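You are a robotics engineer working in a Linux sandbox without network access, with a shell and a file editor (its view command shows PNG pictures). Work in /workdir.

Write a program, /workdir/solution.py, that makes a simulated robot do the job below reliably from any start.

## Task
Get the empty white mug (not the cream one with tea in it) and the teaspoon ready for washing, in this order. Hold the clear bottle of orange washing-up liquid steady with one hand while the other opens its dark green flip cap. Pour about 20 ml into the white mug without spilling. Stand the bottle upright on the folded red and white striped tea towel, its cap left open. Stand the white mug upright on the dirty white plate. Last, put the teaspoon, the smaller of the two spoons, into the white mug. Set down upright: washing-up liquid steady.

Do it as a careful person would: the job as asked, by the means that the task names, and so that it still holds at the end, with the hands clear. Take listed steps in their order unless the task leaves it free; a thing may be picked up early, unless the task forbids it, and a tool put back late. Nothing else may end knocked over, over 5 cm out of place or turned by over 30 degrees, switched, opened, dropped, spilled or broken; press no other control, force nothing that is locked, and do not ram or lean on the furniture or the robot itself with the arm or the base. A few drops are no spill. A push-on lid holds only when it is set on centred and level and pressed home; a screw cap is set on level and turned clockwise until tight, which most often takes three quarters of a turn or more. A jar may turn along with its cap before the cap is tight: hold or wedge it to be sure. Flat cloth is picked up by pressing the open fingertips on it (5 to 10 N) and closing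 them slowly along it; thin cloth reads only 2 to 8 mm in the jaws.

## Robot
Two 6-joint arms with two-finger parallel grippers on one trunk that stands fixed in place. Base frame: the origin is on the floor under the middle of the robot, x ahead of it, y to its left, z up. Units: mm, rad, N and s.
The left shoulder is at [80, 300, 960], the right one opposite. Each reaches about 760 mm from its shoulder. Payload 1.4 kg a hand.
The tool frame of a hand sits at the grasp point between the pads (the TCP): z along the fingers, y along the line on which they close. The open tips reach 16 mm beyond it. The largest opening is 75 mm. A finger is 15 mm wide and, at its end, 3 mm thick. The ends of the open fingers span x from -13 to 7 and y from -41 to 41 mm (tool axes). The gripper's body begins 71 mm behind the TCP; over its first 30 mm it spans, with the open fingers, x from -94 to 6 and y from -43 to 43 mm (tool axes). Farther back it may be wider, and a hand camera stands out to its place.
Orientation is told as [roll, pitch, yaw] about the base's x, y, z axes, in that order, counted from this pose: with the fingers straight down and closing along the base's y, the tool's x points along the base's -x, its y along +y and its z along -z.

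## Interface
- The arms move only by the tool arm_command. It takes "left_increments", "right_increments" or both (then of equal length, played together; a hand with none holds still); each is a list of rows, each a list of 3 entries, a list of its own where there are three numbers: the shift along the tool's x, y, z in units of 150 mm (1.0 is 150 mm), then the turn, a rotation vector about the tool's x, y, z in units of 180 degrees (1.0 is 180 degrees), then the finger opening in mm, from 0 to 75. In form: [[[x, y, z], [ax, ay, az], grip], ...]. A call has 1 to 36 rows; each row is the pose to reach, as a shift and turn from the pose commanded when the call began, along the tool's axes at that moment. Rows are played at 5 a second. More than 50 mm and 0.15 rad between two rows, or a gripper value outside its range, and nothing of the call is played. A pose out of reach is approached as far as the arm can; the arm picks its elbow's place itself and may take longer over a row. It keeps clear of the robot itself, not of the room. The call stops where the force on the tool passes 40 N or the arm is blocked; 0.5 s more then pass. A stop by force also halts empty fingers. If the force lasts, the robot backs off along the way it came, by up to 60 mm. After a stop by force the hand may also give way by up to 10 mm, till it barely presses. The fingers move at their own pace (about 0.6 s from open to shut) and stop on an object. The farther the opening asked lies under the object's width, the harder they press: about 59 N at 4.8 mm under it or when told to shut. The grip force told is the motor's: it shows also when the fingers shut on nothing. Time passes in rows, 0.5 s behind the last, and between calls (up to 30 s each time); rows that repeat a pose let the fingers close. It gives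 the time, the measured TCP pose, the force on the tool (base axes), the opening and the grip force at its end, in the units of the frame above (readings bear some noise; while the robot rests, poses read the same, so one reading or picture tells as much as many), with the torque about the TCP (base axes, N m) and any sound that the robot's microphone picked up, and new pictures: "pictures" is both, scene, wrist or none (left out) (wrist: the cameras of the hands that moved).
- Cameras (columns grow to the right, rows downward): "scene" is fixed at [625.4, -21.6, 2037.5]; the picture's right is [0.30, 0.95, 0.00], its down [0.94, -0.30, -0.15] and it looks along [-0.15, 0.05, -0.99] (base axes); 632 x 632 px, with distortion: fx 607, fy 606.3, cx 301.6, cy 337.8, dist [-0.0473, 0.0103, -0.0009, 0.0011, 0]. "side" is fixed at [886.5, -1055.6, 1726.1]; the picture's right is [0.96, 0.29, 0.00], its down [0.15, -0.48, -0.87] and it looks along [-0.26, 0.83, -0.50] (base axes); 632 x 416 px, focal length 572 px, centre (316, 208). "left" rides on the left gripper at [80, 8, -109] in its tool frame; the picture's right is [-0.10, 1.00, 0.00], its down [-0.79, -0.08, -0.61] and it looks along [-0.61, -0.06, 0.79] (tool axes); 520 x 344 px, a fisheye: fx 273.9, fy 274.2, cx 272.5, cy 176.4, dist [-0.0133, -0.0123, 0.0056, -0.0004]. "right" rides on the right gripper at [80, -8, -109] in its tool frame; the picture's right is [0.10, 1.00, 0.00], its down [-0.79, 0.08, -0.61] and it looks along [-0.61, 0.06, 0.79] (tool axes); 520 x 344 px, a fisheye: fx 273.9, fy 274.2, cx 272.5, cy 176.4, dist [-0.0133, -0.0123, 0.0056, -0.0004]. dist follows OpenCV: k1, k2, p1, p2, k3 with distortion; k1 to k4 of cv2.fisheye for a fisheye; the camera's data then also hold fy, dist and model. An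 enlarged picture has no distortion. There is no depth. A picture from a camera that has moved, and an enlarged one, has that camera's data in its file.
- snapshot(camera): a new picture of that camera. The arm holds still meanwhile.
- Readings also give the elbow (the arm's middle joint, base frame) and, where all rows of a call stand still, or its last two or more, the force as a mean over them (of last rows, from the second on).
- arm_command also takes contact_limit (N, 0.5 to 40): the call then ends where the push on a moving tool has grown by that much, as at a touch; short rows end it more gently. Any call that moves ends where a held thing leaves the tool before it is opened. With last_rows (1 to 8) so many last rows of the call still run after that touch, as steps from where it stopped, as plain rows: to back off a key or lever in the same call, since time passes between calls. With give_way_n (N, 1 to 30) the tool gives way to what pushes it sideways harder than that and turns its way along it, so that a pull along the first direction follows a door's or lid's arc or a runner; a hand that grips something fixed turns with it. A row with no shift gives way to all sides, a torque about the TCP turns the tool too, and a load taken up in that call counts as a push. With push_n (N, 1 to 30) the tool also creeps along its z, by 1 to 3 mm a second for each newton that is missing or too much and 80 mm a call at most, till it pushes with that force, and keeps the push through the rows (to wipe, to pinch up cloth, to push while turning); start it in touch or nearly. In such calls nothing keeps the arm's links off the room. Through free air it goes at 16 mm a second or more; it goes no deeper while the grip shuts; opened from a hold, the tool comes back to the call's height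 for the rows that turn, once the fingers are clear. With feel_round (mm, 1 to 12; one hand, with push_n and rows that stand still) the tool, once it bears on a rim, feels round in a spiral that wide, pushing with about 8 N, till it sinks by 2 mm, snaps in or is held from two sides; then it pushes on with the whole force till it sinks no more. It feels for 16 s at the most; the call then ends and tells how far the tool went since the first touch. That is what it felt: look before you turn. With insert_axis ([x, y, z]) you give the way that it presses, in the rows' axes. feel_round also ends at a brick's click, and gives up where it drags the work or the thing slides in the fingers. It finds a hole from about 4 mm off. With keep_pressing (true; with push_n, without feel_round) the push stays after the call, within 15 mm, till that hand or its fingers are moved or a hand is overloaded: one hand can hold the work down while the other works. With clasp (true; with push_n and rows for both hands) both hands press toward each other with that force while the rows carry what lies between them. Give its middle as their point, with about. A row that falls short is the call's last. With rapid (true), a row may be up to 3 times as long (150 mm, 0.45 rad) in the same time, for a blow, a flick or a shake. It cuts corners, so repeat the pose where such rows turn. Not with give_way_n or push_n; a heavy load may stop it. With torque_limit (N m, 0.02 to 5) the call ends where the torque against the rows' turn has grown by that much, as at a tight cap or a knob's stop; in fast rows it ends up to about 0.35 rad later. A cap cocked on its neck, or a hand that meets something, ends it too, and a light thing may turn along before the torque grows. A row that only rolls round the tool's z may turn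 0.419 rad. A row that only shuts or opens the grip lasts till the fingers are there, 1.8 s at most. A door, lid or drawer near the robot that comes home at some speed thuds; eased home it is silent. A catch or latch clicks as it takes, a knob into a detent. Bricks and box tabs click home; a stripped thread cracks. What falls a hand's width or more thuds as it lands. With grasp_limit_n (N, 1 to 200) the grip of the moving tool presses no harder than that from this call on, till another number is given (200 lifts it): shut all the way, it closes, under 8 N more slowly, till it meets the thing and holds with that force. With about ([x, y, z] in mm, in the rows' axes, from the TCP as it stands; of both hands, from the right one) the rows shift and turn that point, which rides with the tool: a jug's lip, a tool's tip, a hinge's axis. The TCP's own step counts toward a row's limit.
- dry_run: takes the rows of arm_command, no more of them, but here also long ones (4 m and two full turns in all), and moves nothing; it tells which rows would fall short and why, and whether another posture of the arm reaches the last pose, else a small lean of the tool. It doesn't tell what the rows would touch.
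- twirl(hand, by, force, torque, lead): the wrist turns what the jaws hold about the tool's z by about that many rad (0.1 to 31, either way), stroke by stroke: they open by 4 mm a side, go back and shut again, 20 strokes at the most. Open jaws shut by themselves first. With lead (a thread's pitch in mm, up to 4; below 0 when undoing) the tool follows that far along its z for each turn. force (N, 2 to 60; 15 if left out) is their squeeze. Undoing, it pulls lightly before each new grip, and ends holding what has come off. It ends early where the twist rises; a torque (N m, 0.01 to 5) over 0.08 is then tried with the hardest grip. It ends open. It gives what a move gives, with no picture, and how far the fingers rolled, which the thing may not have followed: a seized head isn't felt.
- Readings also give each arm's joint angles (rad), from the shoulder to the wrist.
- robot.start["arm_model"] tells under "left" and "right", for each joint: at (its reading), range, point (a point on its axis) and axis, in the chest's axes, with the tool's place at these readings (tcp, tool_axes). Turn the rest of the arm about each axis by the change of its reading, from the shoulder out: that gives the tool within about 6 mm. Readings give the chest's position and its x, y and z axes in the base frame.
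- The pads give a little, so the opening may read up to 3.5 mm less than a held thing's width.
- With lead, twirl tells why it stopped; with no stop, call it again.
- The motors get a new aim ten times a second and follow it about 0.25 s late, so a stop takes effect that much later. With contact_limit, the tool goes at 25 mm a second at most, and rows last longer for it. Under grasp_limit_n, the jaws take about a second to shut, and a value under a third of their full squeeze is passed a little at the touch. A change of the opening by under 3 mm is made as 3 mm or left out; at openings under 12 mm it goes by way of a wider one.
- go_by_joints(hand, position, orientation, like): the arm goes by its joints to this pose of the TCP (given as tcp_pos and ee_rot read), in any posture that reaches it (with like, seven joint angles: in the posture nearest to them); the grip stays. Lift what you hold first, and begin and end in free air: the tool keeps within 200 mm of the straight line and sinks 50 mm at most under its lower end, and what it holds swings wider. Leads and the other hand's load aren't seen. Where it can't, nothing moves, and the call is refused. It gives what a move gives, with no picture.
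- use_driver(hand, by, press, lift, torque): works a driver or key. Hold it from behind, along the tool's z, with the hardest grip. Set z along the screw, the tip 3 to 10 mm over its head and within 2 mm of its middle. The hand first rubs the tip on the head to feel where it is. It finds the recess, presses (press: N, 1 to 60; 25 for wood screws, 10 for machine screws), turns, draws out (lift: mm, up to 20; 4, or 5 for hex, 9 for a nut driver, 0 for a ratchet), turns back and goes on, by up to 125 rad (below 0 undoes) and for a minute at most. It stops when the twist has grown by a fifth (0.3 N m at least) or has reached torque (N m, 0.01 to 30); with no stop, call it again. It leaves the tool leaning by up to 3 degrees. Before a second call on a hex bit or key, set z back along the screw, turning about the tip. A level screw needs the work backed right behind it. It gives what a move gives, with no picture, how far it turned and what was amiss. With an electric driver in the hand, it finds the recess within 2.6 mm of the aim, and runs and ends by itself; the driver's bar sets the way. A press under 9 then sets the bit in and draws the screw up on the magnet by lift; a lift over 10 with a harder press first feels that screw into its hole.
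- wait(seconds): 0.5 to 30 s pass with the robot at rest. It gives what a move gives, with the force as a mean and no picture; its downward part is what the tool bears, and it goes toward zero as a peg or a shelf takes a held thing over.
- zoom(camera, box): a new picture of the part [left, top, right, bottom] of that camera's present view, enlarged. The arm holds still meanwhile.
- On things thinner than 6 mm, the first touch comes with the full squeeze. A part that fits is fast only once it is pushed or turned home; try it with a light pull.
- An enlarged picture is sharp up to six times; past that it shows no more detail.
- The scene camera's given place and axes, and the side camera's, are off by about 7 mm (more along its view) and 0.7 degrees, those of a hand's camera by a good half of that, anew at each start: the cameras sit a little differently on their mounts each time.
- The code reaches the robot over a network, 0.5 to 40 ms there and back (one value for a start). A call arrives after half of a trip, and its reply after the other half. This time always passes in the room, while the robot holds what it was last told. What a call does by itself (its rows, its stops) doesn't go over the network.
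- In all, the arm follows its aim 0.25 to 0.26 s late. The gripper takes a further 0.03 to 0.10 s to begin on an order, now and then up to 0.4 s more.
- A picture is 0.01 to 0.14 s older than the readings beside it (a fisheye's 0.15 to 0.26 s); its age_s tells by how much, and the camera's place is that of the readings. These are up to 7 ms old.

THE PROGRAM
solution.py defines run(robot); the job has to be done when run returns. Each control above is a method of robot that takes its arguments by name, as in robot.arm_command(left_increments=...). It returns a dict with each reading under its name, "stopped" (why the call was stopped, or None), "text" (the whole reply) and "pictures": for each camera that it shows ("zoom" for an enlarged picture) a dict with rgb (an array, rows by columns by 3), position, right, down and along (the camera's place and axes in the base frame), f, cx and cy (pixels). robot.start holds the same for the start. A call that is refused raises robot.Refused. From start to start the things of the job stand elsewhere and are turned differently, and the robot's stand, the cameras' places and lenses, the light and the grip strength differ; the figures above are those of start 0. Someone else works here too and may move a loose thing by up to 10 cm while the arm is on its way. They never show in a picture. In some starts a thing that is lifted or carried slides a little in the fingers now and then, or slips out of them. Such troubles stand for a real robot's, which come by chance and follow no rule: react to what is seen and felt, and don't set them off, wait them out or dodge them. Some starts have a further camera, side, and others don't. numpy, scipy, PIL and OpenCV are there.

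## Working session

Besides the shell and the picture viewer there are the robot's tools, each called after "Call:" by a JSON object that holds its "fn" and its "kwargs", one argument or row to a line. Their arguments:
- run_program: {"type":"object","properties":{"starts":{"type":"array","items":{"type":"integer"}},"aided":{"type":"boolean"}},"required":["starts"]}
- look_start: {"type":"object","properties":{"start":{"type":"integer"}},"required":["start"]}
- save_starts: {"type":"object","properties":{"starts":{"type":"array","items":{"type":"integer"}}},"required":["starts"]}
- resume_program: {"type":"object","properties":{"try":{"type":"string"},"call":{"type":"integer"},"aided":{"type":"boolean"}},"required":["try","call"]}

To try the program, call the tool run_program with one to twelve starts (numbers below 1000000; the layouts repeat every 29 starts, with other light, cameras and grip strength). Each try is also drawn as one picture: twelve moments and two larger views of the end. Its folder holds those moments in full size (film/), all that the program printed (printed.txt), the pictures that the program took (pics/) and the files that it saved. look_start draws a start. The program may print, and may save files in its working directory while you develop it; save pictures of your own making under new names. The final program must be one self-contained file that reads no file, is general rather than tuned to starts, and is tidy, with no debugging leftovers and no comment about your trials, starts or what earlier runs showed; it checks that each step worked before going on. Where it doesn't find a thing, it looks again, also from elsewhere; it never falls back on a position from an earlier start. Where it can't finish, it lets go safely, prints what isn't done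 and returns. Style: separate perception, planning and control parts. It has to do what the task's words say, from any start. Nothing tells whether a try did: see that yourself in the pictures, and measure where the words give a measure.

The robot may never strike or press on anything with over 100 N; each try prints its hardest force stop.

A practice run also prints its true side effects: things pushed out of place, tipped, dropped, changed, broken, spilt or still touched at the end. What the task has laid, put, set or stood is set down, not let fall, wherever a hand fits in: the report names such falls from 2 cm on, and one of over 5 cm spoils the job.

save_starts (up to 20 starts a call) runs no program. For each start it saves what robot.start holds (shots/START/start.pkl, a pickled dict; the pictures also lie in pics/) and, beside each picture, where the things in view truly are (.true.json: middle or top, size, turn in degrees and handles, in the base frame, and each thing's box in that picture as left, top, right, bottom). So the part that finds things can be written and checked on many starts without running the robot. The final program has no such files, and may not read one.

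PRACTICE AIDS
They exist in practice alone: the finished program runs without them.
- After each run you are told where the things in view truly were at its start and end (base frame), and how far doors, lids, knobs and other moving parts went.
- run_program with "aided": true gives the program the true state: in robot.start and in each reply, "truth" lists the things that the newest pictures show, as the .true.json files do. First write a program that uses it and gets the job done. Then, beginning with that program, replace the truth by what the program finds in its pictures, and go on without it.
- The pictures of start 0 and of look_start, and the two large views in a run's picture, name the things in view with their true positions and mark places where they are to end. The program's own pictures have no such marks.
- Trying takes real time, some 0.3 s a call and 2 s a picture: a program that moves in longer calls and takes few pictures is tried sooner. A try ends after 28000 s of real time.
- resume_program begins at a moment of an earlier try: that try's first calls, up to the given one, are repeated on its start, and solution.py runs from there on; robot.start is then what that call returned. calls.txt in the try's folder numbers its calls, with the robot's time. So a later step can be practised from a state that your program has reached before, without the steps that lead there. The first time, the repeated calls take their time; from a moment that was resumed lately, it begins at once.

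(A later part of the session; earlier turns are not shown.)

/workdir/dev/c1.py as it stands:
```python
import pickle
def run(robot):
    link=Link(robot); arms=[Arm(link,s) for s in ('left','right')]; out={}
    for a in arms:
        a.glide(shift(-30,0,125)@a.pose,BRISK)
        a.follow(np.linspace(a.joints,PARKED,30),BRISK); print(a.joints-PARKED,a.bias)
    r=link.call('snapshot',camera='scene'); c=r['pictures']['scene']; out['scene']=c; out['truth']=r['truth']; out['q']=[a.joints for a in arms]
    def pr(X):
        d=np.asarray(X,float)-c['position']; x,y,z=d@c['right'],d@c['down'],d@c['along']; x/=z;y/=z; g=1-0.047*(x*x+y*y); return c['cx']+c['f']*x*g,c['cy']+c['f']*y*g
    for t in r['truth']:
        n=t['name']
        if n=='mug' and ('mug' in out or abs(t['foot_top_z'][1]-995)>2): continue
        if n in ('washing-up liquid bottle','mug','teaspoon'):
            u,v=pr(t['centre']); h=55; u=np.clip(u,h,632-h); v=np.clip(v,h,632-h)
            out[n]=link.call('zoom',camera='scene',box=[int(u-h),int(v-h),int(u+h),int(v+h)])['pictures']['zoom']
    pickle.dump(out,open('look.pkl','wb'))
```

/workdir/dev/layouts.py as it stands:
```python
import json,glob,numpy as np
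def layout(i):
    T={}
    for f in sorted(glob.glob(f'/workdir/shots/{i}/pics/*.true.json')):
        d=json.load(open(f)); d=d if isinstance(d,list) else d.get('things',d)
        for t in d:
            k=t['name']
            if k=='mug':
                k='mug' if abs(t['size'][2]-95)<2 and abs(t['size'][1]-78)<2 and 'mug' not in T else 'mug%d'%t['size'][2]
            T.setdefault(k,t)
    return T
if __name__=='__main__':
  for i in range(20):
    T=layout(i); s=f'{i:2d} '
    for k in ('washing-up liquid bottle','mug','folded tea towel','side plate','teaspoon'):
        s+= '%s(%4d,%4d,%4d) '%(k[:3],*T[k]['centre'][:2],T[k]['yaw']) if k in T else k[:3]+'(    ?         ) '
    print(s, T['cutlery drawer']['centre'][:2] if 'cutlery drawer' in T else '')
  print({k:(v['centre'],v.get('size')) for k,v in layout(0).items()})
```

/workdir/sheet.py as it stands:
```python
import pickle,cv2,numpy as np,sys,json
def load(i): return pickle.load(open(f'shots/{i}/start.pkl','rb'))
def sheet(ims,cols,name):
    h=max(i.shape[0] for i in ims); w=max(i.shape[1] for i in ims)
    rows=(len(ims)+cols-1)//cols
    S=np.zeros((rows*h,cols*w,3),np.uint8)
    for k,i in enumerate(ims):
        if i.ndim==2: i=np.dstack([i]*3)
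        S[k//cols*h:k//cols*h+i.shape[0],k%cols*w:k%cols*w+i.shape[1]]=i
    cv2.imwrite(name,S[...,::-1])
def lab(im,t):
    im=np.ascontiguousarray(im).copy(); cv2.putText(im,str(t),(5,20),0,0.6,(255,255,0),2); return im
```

```bash
cd /workdir; python3 dev/layouts.py; cat dev/lib0.py; cat dev/e8.py | head -120
```

```text
 0 was( 597, 171,-101) mug( 479, 218,  23) fol( 761,   1,  43) sid( 517, -78,  10) tea( 453,-276,-167)  [609.0, 150.0]
 1 was( 552, 100,  33) mug( 584, 368,  82) fol( 723, -13,-165) sid( 500,-108,  88) tea( 582,-306,-173)  [609.0, 150.0]
 2 was( 455, 171,  75) mug( 612, 261,  20) fol( 720,  70, -90) sid( 530, -70, -90) tea( 550,-269, 155)  [609.0, 200.0]
 3 was( 468, 137, 148) mug( 460, 298,-115) fol( 785, 105,-155) sid( 561, -38,  -2) tea( 537,-188, -11)  [609.0, 250.0]
 4 was( 531, 158,   2) mug( 545, 373, -22) fol( 763,  23,  99) sid( 497,-109, 167) tea( 476,-344, 144)  [609.0, 150.0]
 5 was( 555, 126,  39) mug( 548, 338, 152) fol( 738,  23, 120) sid( 485,-186,  89) tea( 564,-403,  14)  [609.0, 150.0]
 6 was( 481,  16, -10) mug( 514, 175,  33) fol( 749, -61, 126) sid( 468,-175,   6) tea( 492,-377,-160)  [559.0, 100.0]
 7 was( 470, 174, -61) mug( 437, 323, 106) fol( 780, 116,  69) sid( 530, -20, -90) tea( 497,-281,  -3)  [609.0, 250.0]
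 8 was( 440, 146, -30) mug( 463, 447, 102) fol( 683,  62,-134) sid( 446, -65,-178) tea( 501,-285,  23)  [559.0, 200.0]
 9 was( 500,  98,  26) mug( 531, 391, 112) fol( 770,  70, -90) sid( 580, -70, -90) tea( 502,-249, 150)  [659.0, 200.0]
10 was( 471, 130, -16) mug( 444, 273,-169) fol( 748,  14, 171) sid( 491,-114, -68) tea( 509,-305, 161)  [609.0, 150.0]
11 was( 483,  64,  35) mug( 545, 234,  25) fol( 770, -30, -90) sid( 580,-170, -90) tea( 637,-349,-158)  [659.0, 100.0]
12 was( 494,  99,  15) mug( 622, 328,-149) fol( 770, -30, -90) sid( 580,-170, -90) tea( 618,-335, 165)  [659.0, 100.0]
13 was( 472, 160,  71) mug( 577, 282,-168) fol( 745,   8, 165) sid( 530,-120, -90) tea( 533,-391,  87)  [609.0, 150.0]
14 was( 520, -44,-134) mug( 485, 294,-163) fol( 777,-106, -33) sid( 530,-220, -90) tea( 467,-366, 173)  [609.0, 50.0]
15 was( 541,  88,  -1) mug( 482, 236,  34) fol( 788,  59,-140) sid( 530, -70, -90) tea( 559,-358, 149)  [609.0, 200.0]
16 was( 453,  53,-107) mug( 495, 346,  25) fol( 753,  -2, -33) sid( 530,-120, -90) tea( 598,-341,  68)  [609.0, 150.0]
17 was( 486,  53,  41) mug( 497, 259, -37) fol( 755,-103, -38) sid( 480,-183,  85) tea( 573,-458,  99)  [609.0, 50.0]
18 was( 528,-388, -11) mug( 689,-148,  85) fol( 585,-614, -51) sid( 269,-577, 140) tea( 119,-643, -54)  [572.0, -360.0]
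19 was( 560, 196,  38) mug( 503, 405, 166) fol( 764,  24, -99) sid( 497,-120,-119) tea( 549,-367, -84)  [609.0, 150.0]
{'washing-up liquid bottle': ([597.0, 171.0, 1007.0], [82.0, 46.0, 214.0]), 'flip lid': ([596.0, 171.0, 1118.0], None), 'mug': ([479.0, 218.0, 947.0], [116.0, 78.0, 95.0]), 'folded tea towel': ([761.0, 1.0, 908.0], [158.0, 164.0, 17.0]), 'side plate': ([517.0, -78.0, 910.0], [200.0, 197.0, 20.0]), 'teaspoon': ([453.0, -276.0, 907.0], [140.0, 29.0, 14.0]), 'cutlery drawer': ([609.0, 150.0, 754.0], None), 'tumbler': ([600.0, -570.0, 946.0], [80.0, 78.0, 92.0]), 'food cupboard door': ([424.0, -351.0, 503.0], None), 'utensil drawer': ([608.0, 150.0, 600.0], None), 'mug95': ([740.0, -370.0, 947.0], [116.0, 78.0, 95.0])}
import numpy as np, cv2, json, pickle, time
from scipy.spatial.transform import Rotation as Rot
np.set_printoptions(precision=2,suppress=True,linewidth=160)
D=np.diag([-1.,1,-1])
def rpy2R(r): return Rot.from_euler('xyz',r).as_matrix()@D
def R2rpy(R): return Rot.from_matrix(R@D).as_euler('xyz')
def rv(v): return Rot.from_rotvec(v).as_matrix()
def lg(R): return Rot.from_matrix(R).as_rotvec()
def Rx(a): return rv([a,0,0])
def Ry(a): return rv([0,a,0])
def Rz(a): return rv([0,0,a])
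rad=np.radians; deg=np.degrees
def aim(yaw,pitch,roll=0):
    return Rz(rad(yaw))@Ry(rad(90+pitch))@Rz(rad(roll))
SG={'left':-1,'right':1}
LIM=np.array([[-2.58309, 3.01942], [-1.53589, 2.05949], [0.03491, 3.05433], [-1.53589, 1.53589], [0.03491, 3.10669], [-2.05949, 2.05949]])
L1,L2,A2,L3=264.,252.24,0.2402,73.9
TO=np.array([43.8,0,166.4])
def fk(h,q):
    s=SG[h]; q1,q2,q4,q5,q6,q7=q
    B=Rz(s*q1); o=np.array([60,-s*300,960.])
    u=lambda a:B@np.array([np.sin(a),0,np.cos(a)])
    sh=o+B@[20,0,0]; el=sh+L1*u(q2); w5=el+L2*u(q2+q4-A2); W=w5+L3*u(q2+q4+q5)
    R=B@Ry(q2+q4+q5)@Rx(s*(q6-np.pi/2))@Rz(s*q7)
    return W+R@TO,R,[sh,el,w5,W]
def ik(h,p,R):
    s=SG[h]; W=p-R@TO-np.array([60,-s*300,960.])
    az=np.arctan2(W[1],W[0]); M=Rz(-az)@R
    f6=-np.arcsin(M[1,2]); th=np.arctan2(M[0,2],M[2,2])%(2*np.pi); f7=np.arctan2(M[1,0],M[1,1])
    x=np.hypot(W[0],W[1])-20-L3*np.sin(th); z=W[2]-L3*np.cos(th); d=np.hypot(x,z)
    c=(d*d-L1*L1-L2*L2)/(2*L1*L2); e=np.arccos(np.clip(c,-1,1))
    q2=np.arctan2(x,z)-np.arctan2(L2*np.sin(e),L1+L2*np.cos(e)); q4=e+A2
    q=np.array([s*az,q2,q4,th-q2-q4,np.pi/2+s*f6,s*f7])
    m=min((q-LIM[:,0]).min(),(LIM[:,1]-q).min())
    return q,m,L1+L2-d
def proj(c,X):
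    d=np.asarray(X,float)-c['position']; x,y,z=d@c['right'],d@c['down'],d@c['along']
    if c.get('model')=='fisheye':
        r=np.hypot(x,y)+1e-9; t=np.arctan2(r,z); k=c['dist']; t=t*(1+k[0]*t**2+k[1]*t**4+k[2]*t**6+k[3]*t**8); x,y=x*t/r,y*t/r
    else:
        x,y=x/z,y/z
        if c.get('model')=='radial':
            k=c['dist']; r=x*x+y*y; g=1+k[0]*r+k[1]*r*r+k[4]*r**3
            x,y=x*g+2*k[2]*x*y+k[3]*(r+2*x*x),y*g+k[2]*(r+2*y*y)+2*k[3]*x*y
    return np.stack([c['cx']+c['f']*x,c['cy']+c.get('fy',c['f'])*y],-1)
class Bot:
    def __init__(s,robot):
        s.r=robot; s.s=dict(robot.start); s.grip={h:(75 if s.s[h+'_opening']>70 else 0) for h in SG}; s.cams=dict(robot.start.get('pictures',{})); s.log=[]
    def upd(s,o):
        s.s.update({k:v for k,v in o.items() if k!='pictures'}); s.cams.update({k:v for k,v in o.get('pictures',{}).items()})
        if o.get('stopped'): print('STOP',o['stopped'])
        return o
    def pose(s,h): return np.array(s.s[h+'_tcp_pos']),rpy2R(s.s[h+'_ee_rot'])
    def q(s,h): return np.delete(np.array(s.s[h+'_joint angles']),2)
    def path(s,h,poses,grip=None,hold=0,**kw):
        if grip is not None: s.grip[h]=grip
        p0,R0=s.pose(h); pp,RR=p0,R0
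        poses=list(poses)+[poses[-1]]*hold
        for i in range(0,len(poses),36):
            rows=[[(RR.T@(p-pp)/150).tolist(),(lg(RR.T@R)/np.pi).tolist(),float(s.grip[h])] for p,R in poses[i:i+36]]
            o=s.upd(s.r.arm_command(**{h+'_increments':rows},**kw))
            pp,RR=poses[min(i+35,len(poses)-1)]
            if o['stopped']: break
        return o
    def move(s,h,p=None,R=None,step=30,astep=0.12,fix=0,**kw):
        for it in range(1+fix):
            p0,R0=s.pose(h); p=p0 if p is None else np.array(p,float); R=R0 if R is None else R
            w=lg(R0.T@R); n=int(max(np.linalg.norm(p-p0)/step,np.linalg.norm(w)/astep))+1
            if it and np.linalg.norm(p-p0)<0.7 and np.linalg.norm(w)<0.006: break
            o=s.path(h,[(p0+(p-p0)*k/n,R0@rv(w*k/n)) for k in range(1,n+1)],**kw)
            p1,R1=s.pose(h)
            print(f"{s.s['t']:.1f} {h} ->",p,'err',p1-p,deg(lg(R1@R.T)),'F',s.s[h+'_force'],'op',s.s[h+'_opening'],s.s[h+'_gripper_force'])
            if o['stopped']: break
        return o
    def rel(s,h,d,**kw): return s.move(h,s.pose(h)[0]+d,**kw)
    def snap(s,c):
        o=s.upd(s.r.snapshot(camera=c)); return o['pictures'][c]
    def zoom(s,c,X,r,cam=None):
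        u,v=proj(cam or s.cams[c],X)
        H,W=s.cams[c]['rgb'].shape[:2]; rv_=r*H/W; u=np.clip(u,r,W-r); v=np.clip(v,rv_,H-rv_)
        return s.upd(s.r.zoom(camera=c,box=[int(u-r),int(v-rv_),int(u+r),int(v+rv_)]))['pictures']['zoom']
    def true(s,name,i=0):
        return [t for t in s.s['truth'] if t['name']==name][i]
DB=np.array([4,9,8,9,6,6])*1e-3
class Bot2(Bot):
    def __init__(s,robot):
        super().__init__(robot); s.cmd={h:s.pose(h) for h in SG}; s.bias={h:np.zeros(6) for h in SG}
    def play(s,h,poses,grip=None,hold=0,learn=True,**kw):
        if grip is not None: s.grip[h]=grip
        q=ik(h,*s.pose(h))[0]; q0=q; sg=np.zeros(6); ref=q.copy(); C=[]
        for p,R in poses:
            q,m,r=ik(h,p,R)
            if m<0 or r<0: print('UNREACH',m,r)
            mv=np.abs(q-ref)>0.0015; sg[mv]=np.sign(q-ref)[mv]; ref[mv]=q[mv]
            C.append(fk(h,q+s.bias[h]+DB*sg)[:2])
        C+=[C[-1]]*hold
        for i in range(0,len(C),36):
            pp,RR=s.cmd[h]
            rows=[[(RR.T@(p-pp)/150).tolist(),(lg(RR.T@R)/np.pi).tolist(),float(s.grip[h])] for p,R in C[i:i+36]]
            o=s.upd(s.r.arm_command(**{h+'_increments':rows},**kw)); s.cmd[h]=C[i:i+36][-1]
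            if o['stopped']: s.cmd[h]=s.pose(h); return o
        if learn: s.bias[h]+=0.6*(q-ik(h,*s.pose(h))[0])*(sg!=0)
        return o
    def path(s,h,poses,**kw): return s.play(h,poses,**kw)
    def fingers(s,h,g,n=4,**kw):
        s.grip[h]=g; o=s.upd(s.r.arm_command(**{h+'_increments':[[[0,0,0],[0,0,0],float(g)]]*n},**kw)); print('  grip',h,g,'->',s.s[h+'_opening'],s.s[h+'_gripper_force'],s.s[h+'_tcp_pos']); return o
    def move(s,h,p=None,R=None,step=30,astep=0.1,**kw): return super().move(h,p,R,step=step,astep=astep,**kw)
def run(robot):
    b=Bot2(robot); log=[]
    b.rel('left',[-30,0,140]); b.rel('right',[-30,0,140])
    c=b.cams['scene']; print(c['position'])
    h='right'
    b.move(h,[400,-250,1250],aim(10,0)); b.move(h,[640,-120,1250],aim(18,0),fix=1)
    for roll,g in ((0,75),(90,75),(0,0),(-90,0)):
        b.move(h,[640,-120,1250],aim(18,0,roll),fix=1,grip=g)
        p,R=b.pose(h)
        z=b.zoom('scene',p+R@[0,0,-90],110); s=b.snap('scene'); w=b.snap('right')
        log.append((p,R,b.q(h),g,z,s,w))
    pickle.dump(log,open('hand.pkl','wb'))
```

```bash
cd /workdir; python3 -c "
import pickle
from sheet import *
ims=[]
for i in range(10):
    d=pickle.load(open(f'runs/023_start{i}/look.pkl','rb'))
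    ims.append(lab(d['scene']['rgb'],i))
    if i==0:
        print({k:(v if k!='rgb' else v.shape) for k,v in d['scene'].items()})
        print({k:(v if k!='rgb' else v.shape) for k,v in d['mug'].items()})
        for t in d['truth']: print(t)
sheet(ims[:6],3,'view/a.png')
"
```

```text
{'position': array([ 625.4,  -21.6, 2037.5]), 'right': array([0.3007, 0.9537, 0.    ]), 'down': array([ 0.9422, -0.297 , -0.1549]), 'along': array([-0.1478,  0.0466, -0.9879]), 'f': 607.0, 'cx': 301.6, 'cy': 337.8, 'fy': 606.3, 'dist': array([-0.0473,  0.0103, -0.0009,  0.0011,  0.    ]), 'model': 'radial', 'age_s': 0.045, 'rgb': (632, 632, 3)}
{'position': array([ 625.4,  -21.6, 2037.5]), 'right': array([0.3007, 0.9537, 0.    ]), 'down': array([ 0.9422, -0.297 , -0.1549]), 'along': array([-0.1478,  0.0466, -0.9879]), 'f': 3472.3, 'cx': -259.6, 'cy': 446.7, 'age_s': 0.095, 'rgb': (632, 632, 3)}
{'name': 'washing-up liquid bottle', 'centre': [597.0, 171.0, 1007.0], 'size': [82.0, 46.0, 214.0], 'yaw': -101.0, 'tilt': 0, 'foot_top_z': [900.0, 1113.0]}
{'name': 'flip lid', 'centre': [596.0, 171.0, 1118.0], 'handles': [[582.0, 174.0, 1120.0]], 'moves': 'turns', 'axis': [0.2, 0.98, 0.0], 'pivot': [610.0, 168.0, 1114.0], 'now': -0.0, 'shut_open': [0.0, 150.0]}
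{'name': 'mug', 'centre': [479.0, 218.0, 947.0], 'size': [116.0, 78.0, 95.0], 'yaw': 23.0, 'tilt': 0, 'foot_top_z': [900.0, 995.0], 'handles': [[529.0, 239.0, 955.0]]}
{'name': 'folded tea towel', 'centre': [761.0, 1.0, 908.0], 'size': [158.0, 164.0, 17.0], 'yaw': 43.0, 'tilt': 0, 'foot_top_z': [899.0, 917.0]}
{'name': 'side plate', 'centre': [517.0, -78.0, 910.0], 'size': [200.0, 197.0, 20.0], 'yaw': 10.0, 'tilt': 0, 'foot_top_z': [900.0, 920.0]}
{'name': 'teaspoon', 'centre': [453.0, -276.0, 907.0], 'size': [140.0, 29.0, 14.0], 'yaw': -167.0, 'tilt': 0, 'foot_top_z': [900.0, 914.0], 'handles': [[472.0, -272.0, 907.0]]}
```

View /workdir/view/a.png

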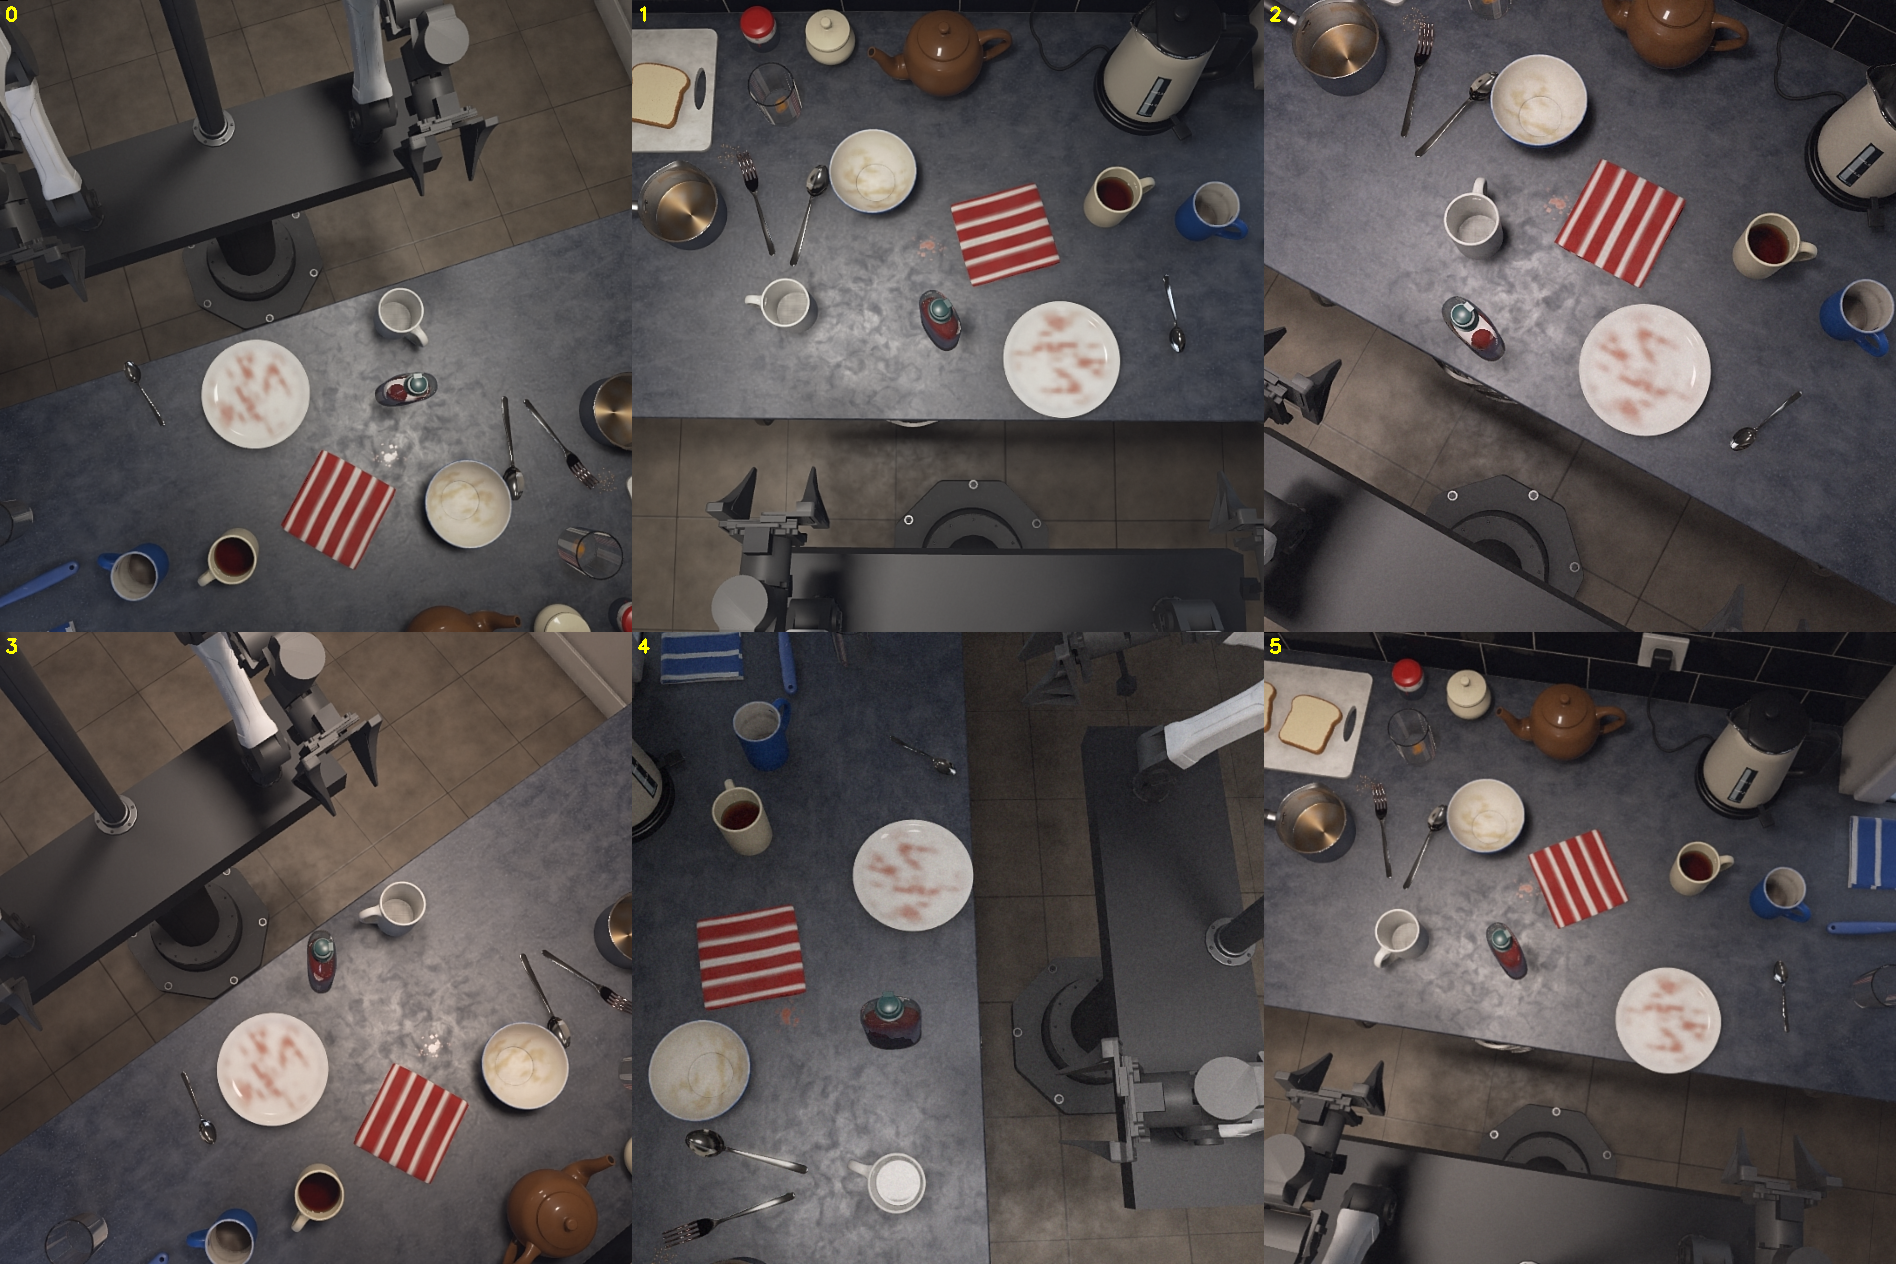

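```bash
cd /workdir; sed -i 's/; print(a.joints-PARKED,a.bias)//' dev/c1.py; cat src/10_head.py src/40_control.py dev/c1.py > solution.py; python3 -c "
import pickle
from sheet import *
ims=[]
for k in ('washing-up liquid bottle','mug','teaspoon'):
  for i in range(10):
    d=pickle.load(open(f'runs/023_start{i}/look.pkl','rb'))
    if k in d: ims.append(lab(cv2.resize(d[k]['rgb'],(380,380),interpolation=cv2.INTER_AREA),i))
sheet(ims[:10]+ims[10:15]+ims[20:25],5,'view/a.png')
"
```

```text
(no output)
```

Call:
{"fn": "run_program", "kwargs": {
  "starts": [10,11,12,13,14,15,16,17,18,19],
  "aided": true
}}

```text
start 10: the program ran to its end; ended at 9 s after 8 calls; force stops 0; side effects: none; picture: runs/024_start10/film.png
truly, at the start (base frame, mm): washing-up liquid bottle middle [471.0, 130.0, 1007.0], turned -16.0 degrees; flip lid middle [471.0, 129.0, 1118.0], turned to -0.0 degrees (shut 0.0, open 150.0); mug middle [444.0, 273.0, 947.0], turned -169.0 degrees; folded tea towel middle [748.0, 14.0, 908.0], turned 171.0 degrees; side plate middle [491.0, -114.0, 910.0], turned -68.0 degrees; teaspoon middle [509.0, -305.0, 907.0], turned 161.0 degrees; tumbler middle [600.0, -570.0, 946.0], turned -90.0 degrees; food cupboard door middle [424.0, -351.0, 503.0], turned to 0.0 degrees (shut 0.0, open 100.0); cutlery drawer middle [609.0, 150.0, 754.0], slid to 0.0 (shut 0.0, open 400.0); mug middle [740.0, -370.0, 947.0], turned -125.0 degrees
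truly, at the end (base frame, mm): washing-up liquid bottle middle [471.0, 130.0, 1007.0], turned -16.0 degrees; flip lid middle [471.0, 129.0, 1118.0], turned to -0.0 degrees (shut 0.0, open 150.0); mug middle [444.0, 273.0, 947.0], turned -169.0 degrees; folded tea towel middle [748.0, 14.0, 908.0], turned 171.0 degrees; side plate middle [491.0, -114.0, 910.0], turned -68.0 degrees; teaspoon middle [509.0, -305.0, 907.0], turned 161.0 degrees
truly, parts that move: flip lid turns from 0 (shut) to 150 (open) degrees: -0 at the start, -0 to -0 on the way, -0 at the end; food cupboard door turns from 0 (shut) to 100 (open) degrees: 0 at the start, 0 to 0 on the way, 0 at the end; cutlery drawer slides from 0 (shut) to 400 (open) mm: 0 at the start, 0 to 0 on the way, 0 at the end

start 11: the program ran to its end; ended at 9 s after 8 calls; force stops 0; side effects: none; picture: runs/024_start11/film.png
truly, at the start (base frame, mm): washing-up liquid bottle middle [483.0, 64.0, 1007.0], turned 35.0 degrees; flip lid middle [484.0, 63.0, 1118.0], turned to -0.0 degrees (shut 0.0, open 150.0); mug middle [545.0, 234.0, 947.0], turned 25.0 degrees; folded tea towel middle [770.0, -30.0, 908.0], turned -90.0 degrees; side plate middle [580.0, -170.0, 910.0], turned -90.0 degrees; teaspoon middle [637.0, -349.0, 907.0], turned -158.0 degrees; food cupboard door middle [474.0, -401.0, 503.0], turned to 0.0 degrees (shut 0.0, open 100.0); tumbler middle [650.0, -620.0, 946.0], turned -90.0 degrees; mug middle [790.0, -420.0, 947.0], turned -125.0 degrees; cutlery drawer middle [659.0, 100.0, 754.0], slid to 0.0 (shut 0.0, open 400.0); mug middle [830.0, -260.0, 947.0], turned -70.0 degrees
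truly, at the end (base frame, mm): washing-up liquid bottle middle [483.0, 64.0, 1007.0], turned 35.0 degrees; flip lid middle [484.0, 63.0, 1118.0], turned to -0.0 degrees (shut 0.0, open 150.0); mug middle [545.0, 234.0, 947.0], turned 25.0 degrees; folded tea towel middle [770.0, -30.0, 908.0], turned -90.0 degrees; side plate middle [580.0, -170.0, 910.0], turned -90.0 degrees; teaspoon middle [637.0, -349.0, 907.0], turned -158.0 degrees
truly, parts that move: flip lid turns from 0 (shut) to 150 (open) degrees: -0 at the start, -0 to -0 on the way, -0 at the end; food cupboard door turns from 0 (shut) to 100 (open) degrees: 0 at the start, 0 to 0 on the way, 0 at the end; cutlery drawer slides from 0 (shut) to 400 (open) mm: 0 at the start, 0 to 0 on the way, 0 at the end

start 12: the program ran to its end; ended at 9 s after 8 calls; force stops 0; side effects: none; picture: runs/024_start12/film.png
truly, at the start (base frame, mm): washing-up liquid bottle middle [494.0, 99.0, 1007.0], turned 15.0 degrees; flip lid middle [494.0, 98.0, 1118.0], turned to -0.0 degrees (shut 0.0, open 150.0); mug middle [622.0, 328.0, 947.0], turned -149.0 degrees; folded tea towel middle [770.0, -30.0, 908.0], turned -90.0 degrees; side plate middle [580.0, -170.0, 910.0], turned -90.0 degrees; teaspoon middle [618.0, -335.0, 907.0], turned 165.0 degrees; cutlery drawer middle [659.0, 100.0, 754.0], slid to 0.0 (shut 0.0, open 400.0); food cupboard door middle [474.0, -401.0, 503.0], turned to 0.0 degrees (shut 0.0, open 100.0); tumbler middle [650.0, -620.0, 946.0], turned -90.0 degrees; mug middle [790.0, -420.0, 947.0], turned -125.0 degrees; mug middle [830.0, -260.0, 947.0], turned -70.0 degrees; utensil drawer middle [658.0, 100.0, 600.0], slid to 0.0 (shut 0.0, open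 400.0); spoon middle [805.0, 285.0, 909.0], turned -16.0 degrees
truly, at the end (base frame, mm): washing-up liquid bottle middle [494.0, 99.0, 1007.0], turned 15.0 degrees; flip lid middle [494.0, 98.0, 1118.0], turned to -0.0 degrees (shut 0.0, open 150.0); mug middle [622.0, 328.0, 947.0], turned -149.0 degrees; folded tea towel middle [770.0, -30.0, 908.0], turned -90.0 degrees; side plate middle [580.0, -170.0, 910.0], turned -90.0 degrees; teaspoon middle [618.0, -335.0, 907.0], turned 165.0 degrees
truly, parts that move: flip lid turns from 0 (shut) to 150 (open) degrees: -0 at the start, -0 to -0 on the way, -0 at the end; cutlery drawer slides from 0 (shut) to 400 (open) mm: 0 at the start, 0 to 0 on the way, 0 at the end; food cupboard door turns from 0 (shut) to 100 (open) degrees: 0 at the start, 0 to 0 on the way, 0 at the end; utensil drawer slides from 0 (shut) to 400 (open) mm: 0 at the start, 0 to 0 on the way, 0 at the end

start 13: the program ran to its end; ended at 9 s after 8 calls; force stops 0; side effects: none; picture: runs/024_start13/film.png
truly, at the start (base frame, mm): washing-up liquid bottle middle [472.0, 160.0, 1007.0], turned 71.0 degrees; flip lid middle [473.0, 160.0, 1118.0], turned to -0.0 degrees (shut 0.0, open 150.0); mug middle [577.0, 282.0, 947.0], turned -168.0 degrees; folded tea towel middle [745.0, 8.0, 908.0], turned 165.0 degrees; side plate middle [530.0, -120.0, 910.0], turned -90.0 degrees; teaspoon middle [533.0, -391.0, 907.0], turned 87.0 degrees; cutlery drawer middle [609.0, 150.0, 754.0], slid to 0.0 (shut 0.0, open 400.0); food cupboard door middle [424.0, -351.0, 503.0], turned to 0.0 degrees (shut 0.0, open 100.0); tumbler middle [600.0, -570.0, 946.0], turned -90.0 degrees; utensil drawer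 middle [608.0, 150.0, 600.0], slid to 0.0 (shut 0.0, open 400.0)
truly, at the end (base frame, mm): washing-up liquid bottle middle [472.0, 160.0, 1007.0], turned 71.0 degrees; flip lid middle [473.0, 160.0, 1118.0], turned to -0.0 degrees (shut 0.0, open 150.0); mug middle [577.0, 282.0, 947.0], turned -168.0 degrees; folded tea towel middle [745.0, 8.0, 908.0], turned 165.0 degrees; side plate middle [530.0, -120.0, 910.0], turned -90.0 degrees; teaspoon middle [533.0, -391.0, 907.0], turned 87.0 degrees
truly, parts that move: flip lid turns from 0 (shut) to 150 (open) degrees: -0 at the start, -0 to -0 on the way, -0 at the end; cutlery drawer slides from 0 (shut) to 400 (open) mm: 0 at the start, 0 to 0 on the way, 0 at the end; food cupboard door turns from 0 (shut) to 100 (open) degrees: 0 at the start, 0 to 0 on the way, 0 at the end; utensil drawer slides from 0 (shut) to 400 (open) mm: 0 at the start, 0 to 0 on the way, 0 at the end

start 14: the program ran to its end; ended at 9 s after 8 calls; force stops 0; side effects: none; picture: runs/024_start14/film.png
truly, at the start (base frame, mm): washing-up liquid bottle middle [520.0, -44.0, 1007.0], turned -134.0 degrees; flip lid middle [519.0, -43.0, 1118.0], turned to -0.0 degrees (shut 0.0, open 150.0); mug middle [485.0, 294.0, 947.0], turned -163.0 degrees; folded tea towel middle [777.0, -106.0, 908.0], turned -33.0 degrees; side plate middle [530.0, -220.0, 910.0], turned -90.0 degrees; teaspoon middle [467.0, -366.0, 907.0], turned 173.0 degrees; cutlery drawer middle [609.0, 50.0, 754.0], slid to 0.0 (shut 0.0, open 400.0); food cupboard door middle [424.0, -451.0, 503.0], turned to 0.0 degrees (shut 0.0, open 100.0)
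truly, at the end (base frame, mm): washing-up liquid bottle middle [520.0, -44.0, 1007.0], turned -134.0 degrees; flip lid middle [519.0, -43.0, 1118.0], turned to -0.0 degrees (shut 0.0, open 150.0); mug middle [485.0, 294.0, 947.0], turned -163.0 degrees; folded tea towel middle [777.0, -106.0, 908.0], turned -33.0 degrees; side plate middle [530.0, -220.0, 910.0], turned -90.0 degrees; teaspoon middle [467.0, -366.0, 907.0], turned 173.0 degrees
truly, parts that move: flip lid turns from 0 (shut) to 150 (open) degrees: -0 at the start, -0 to -0 on the way, -0 at the end; cutlery drawer slides from 0 (shut) to 400 (open) mm: 0 at the start, 0 to 0 on the way, 0 at the end; food cupboard door turns from 0 (shut) to 100 (open) degrees: 0 at the start, 0 to 0 on the way, 0 at the end

start 15: the program ran to its end; ended at 9 s after 8 calls; force stops 0; side effects: none; picture: runs/024_start15/film.png
truly, at the start (base frame, mm): washing-up liquid bottle middle [541.0, 88.0, 1007.0], turned -1.0 degrees; flip lid middle [541.0, 87.0, 1118.0], turned to -0.0 degrees (shut 0.0, open 150.0); mug middle [482.0, 236.0, 947.0], turned 34.0 degrees; folded tea towel middle [788.0, 59.0, 908.0], turned -140.0 degrees; side plate middle [530.0, -70.0, 910.0], turned -90.0 degrees; teaspoon middle [559.0, -358.0, 907.0], turned 149.0 degrees; cutlery drawer middle [609.0, 200.0, 754.0], slid to 0.0 (shut 0.0, open 400.0); tumbler middle [600.0, -520.0, 946.0], turned -90.0 degrees; food cupboard door middle [424.0, -301.0, 503.0], turned to 0.0 degrees (shut 0.0, open 100.0); utensil drawer middle [608.0, 200.0, 600.0], slid to 0.0 (shut 0.0, open 400.0); mug middle [740.0, -320.0, 947.0], turned -125.0 degrees
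truly, at the end (base frame, mm): washing-up liquid bottle middle [541.0, 88.0, 1007.0], turned -1.0 degrees; flip lid middle [541.0, 87.0, 1118.0], turned to -0.0 degrees (shut 0.0, open 150.0); mug middle [482.0, 236.0, 947.0], turned 34.0 degrees; folded tea towel middle [788.0, 59.0, 908.0], turned -140.0 degrees; side plate middle [530.0, -70.0, 910.0], turned -90.0 degrees; teaspoon middle [559.0, -358.0, 907.0], turned 149.0 degrees; tumbler middle [600.0, -520.0, 946.0], turned -90.0 degrees
truly, parts that move: flip lid turns from 0 (shut) to 150 (open) degrees: -0 at the start, -0 to -0 on the way, -0 at the end; cutlery drawer slides from 0 (shut) to 400 (open) mm: 0 at the start, 0 to 0 on the way, 0 at the end; food cupboard door turns from 0 (shut) to 100 (open) degrees: 0 at the start, 0 to 0 on the way, 0 at the end; utensil drawer slides from 0 (shut) to 400 (open) mm: 0 at the start, 0 to 0 on the way, 0 at the end

start 16: the program ran to its end; ended at 9 s after 8 calls; force stops 0; side effects: none; picture: runs/024_start16/film.png
truly, at the start (base frame, mm): washing-up liquid bottle middle [453.0, 53.0, 1007.0], turned -107.0 degrees; flip lid middle [452.0, 53.0, 1118.0], turned to -0.0 degrees (shut 0.0, open 150.0); mug middle [495.0, 346.0, 947.0], turned 25.0 degrees; folded tea towel middle [753.0, -2.0, 908.0], turned -33.0 degrees; side plate middle [530.0, -120.0, 910.0], turned -90.0 degrees; teaspoon middle [598.0, -341.0, 907.0], turned 68.0 degrees; cutlery drawer middle [609.0, 150.0, 754.0], slid to 0.0 (shut 0.0, open 400.0); tumbler middle [600.0, -570.0, 946.0], turned -90.0 degrees; food cupboard door middle [424.0, -351.0, 503.0], turned to 0.0 degrees (shut 0.0, open 100.0); utensil drawer middle [608.0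, 150.0, 600.0], slid to 0.0 (shut 0.0, open 400.0); mug middle [740.0, -370.0, 947.0], turned -125.0 degrees
truly, at the end (base frame, mm): washing-up liquid bottle middle [453.0, 53.0, 1007.0], turned -107.0 degrees; flip lid middle [452.0, 53.0, 1118.0], turned to -0.0 degrees (shut 0.0, open 150.0); mug middle [495.0, 346.0, 947.0], turned 25.0 degrees; folded tea towel middle [753.0, -2.0, 908.0], turned -33.0 degrees; side plate middle [530.0, -120.0, 910.0], turned -90.0 degrees; teaspoon middle [598.0, -341.0, 907.0], turned 68.0 degrees
truly, parts that move: flip lid turns from 0 (shut) to 150 (open) degrees: -0 at the start, -0 to -0 on the way, -0 at the end; cutlery drawer slides from 0 (shut) to 400 (open) mm: 0 at the start, 0 to 0 on the way, 0 at the end; food cupboard door turns from 0 (shut) to 100 (open) degrees: 0 at the start, 0 to 0 on the way, 0 at the end; utensil drawer slides from 0 (shut) to 400 (open) mm: 0 at the start, 0 to 0 on the way, 0 at the end

start 17: the program ran to its end; ended at 9 s after 8 calls; force stops 0; side effects: none; picture: runs/024_start17/film.png
truly, at the start (base frame, mm): washing-up liquid bottle middle [486.0, 53.0, 1007.0], turned 41.0 degrees; flip lid middle [487.0, 52.0, 1118.0], turned to -0.0 degrees (shut 0.0, open 150.0); mug middle [497.0, 259.0, 947.0], turned -37.0 degrees; folded tea towel middle [755.0, -103.0, 908.0], turned -38.0 degrees; side plate middle [480.0, -183.0, 910.0], turned 85.0 degrees; teaspoon middle [573.0, -458.0, 907.0], turned 99.0 degrees; cutlery drawer middle [609.0, 50.0, 754.0], slid to 0.0 (shut 0.0, open 400.0); food cupboard door middle [424.0, -451.0, 503.0], turned to 0.0 degrees (shut 0.0, open 100.0)
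truly, at the end (base frame, mm): washing-up liquid bottle middle [486.0, 53.0, 1007.0], turned 41.0 degrees; flip lid middle [487.0, 52.0, 1118.0], turned to -0.0 degrees (shut 0.0, open 150.0); mug middle [497.0, 259.0, 947.0], turned -37.0 degrees; folded tea towel middle [755.0, -103.0, 908.0], turned -38.0 degrees; side plate middle [480.0, -183.0, 910.0], turned 85.0 degrees; teaspoon middle [573.0, -458.0, 907.0], turned 99.0 degrees
truly, parts that move: flip lid turns from 0 (shut) to 150 (open) degrees: -0 at the start, -0 to -0 on the way, -0 at the end; cutlery drawer slides from 0 (shut) to 400 (open) mm: 0 at the start, 0 to 0 on the way, 0 at the end; food cupboard door turns from 0 (shut) to 100 (open) degrees: 0 at the start, 0 to 0 on the way, 0 at the end

start 18: the program ran to its end; ended at 9 s after 8 calls; force stops 0; side effects: none; picture: runs/024_start18/film.png
truly, at the start (base frame, mm): washing-up liquid bottle middle [528.0, -388.0, 1007.0], turned -11.0 degrees; flip lid middle [528.0, -389.0, 1118.0], turned to -0.0 degrees (shut 0.0, open 150.0); mug middle [689.0, -148.0, 947.0], turned 85.0 degrees; folded tea towel middle [585.0, -614.0, 908.0], turned -51.0 degrees; side plate middle [269.0, -577.0, 910.0], turned 140.0 degrees; teaspoon middle [119.0, -643.0, 907.0], turned -54.0 degrees; cutlery drawer middle [572.0, -360.0, 754.0], slid to 0.0 (shut 0.0, open 400.0); utensil drawer middle [572.0, -359.0, 600.0], slid to 0.0 (shut 0.0, open 400.0)
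truly, at the end (base frame, mm): washing-up liquid bottle middle [528.0, -388.0, 1007.0], turned -11.0 degrees; flip lid middle [528.0, -389.0, 1118.0], turned to -0.0 degrees (shut 0.0, open 150.0); mug middle [689.0, -148.0, 947.0], turned 85.0 degrees; folded tea towel middle [585.0, -614.0, 908.0], turned -51.0 degrees; side plate middle [269.0, -577.0, 910.0], turned 140.0 degrees; teaspoon middle [119.0, -643.0, 907.0], turned -54.0 degrees
truly, parts that move: flip lid turns from 0 (shut) to 150 (open) degrees: -0 at the start, -0 to -0 on the way, -0 at the end; cutlery drawer slides from 0 (shut) to 400 (open) mm: 0 at the start, 0 to 0 on the way, 0 at the end; utensil drawer slides from 0 (shut) to 400 (open) mm: 0 at the start, 0 to 0 on the way, 0 at the end

start 19: the program ran to its end; ended at 9 s after 8 calls; force stops 0; side effects: none; picture: runs/024_start19/film.png
truly, at the start (base frame, mm): washing-up liquid bottle middle [560.0, 196.0, 1007.0], turned 38.0 degrees; flip lid middle [561.0, 195.0, 1118.0], turned to -0.0 degrees (shut 0.0, open 150.0); mug middle [503.0, 405.0, 947.0], turned 166.0 degrees; folded tea towel middle [764.0, 24.0, 908.0], turned -99.0 degrees; side plate middle [497.0, -120.0, 910.0], turned -119.0 degrees; teaspoon middle [549.0, -367.0, 907.0], turned -84.0 degrees; cutlery drawer middle [609.0, 150.0, 754.0], slid to 0.0 (shut 0.0, open 400.0); tumbler middle [600.0, -570.0, 946.0], turned -90.0 degrees; food cupboard door middle [424.0, -351.0, 503.0], turned to 0.0 degrees (shut 0.0, open 100.0); utensil drawer middle [608.0, 150.0, 600.0], slid to 0.0 (shut 0.0, open 400.0); mug middle [740.0, -370.0, 947.0], turned -125.0 degrees
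truly, at the end (base frame, mm): washing-up liquid bottle middle [560.0, 196.0, 1007.0], turned 38.0 degrees; flip lid middle [561.0, 195.0, 1118.0], turned to -0.0 degrees (shut 0.0, open 150.0); mug middle [503.0, 405.0, 947.0], turned 166.0 degrees; folded tea towel middle [764.0, 24.0, 908.0], turned -99.0 degrees; side plate middle [497.0, -120.0, 910.0], turned -119.0 degrees; teaspoon middle [549.0, -367.0, 907.0], turned -84.0 degrees
truly, parts that move: flip lid turns from 0 (shut) to 150 (open) degrees: -0 at the start, -0 to -0 on the way, -0 at the end; cutlery drawer slides from 0 (shut) to 400 (open) mm: 0 at the start, 0 to 0 on the way, 0 at the end; food cupboard door turns from 0 (shut) to 100 (open) degrees: 0 at the start, 0 to 0 on the way, 0 at the end; utensil drawer slides from 0 (shut) to 400 (open) mm: 0 at the start, 0 to 0 on the way, 0 at the end
```

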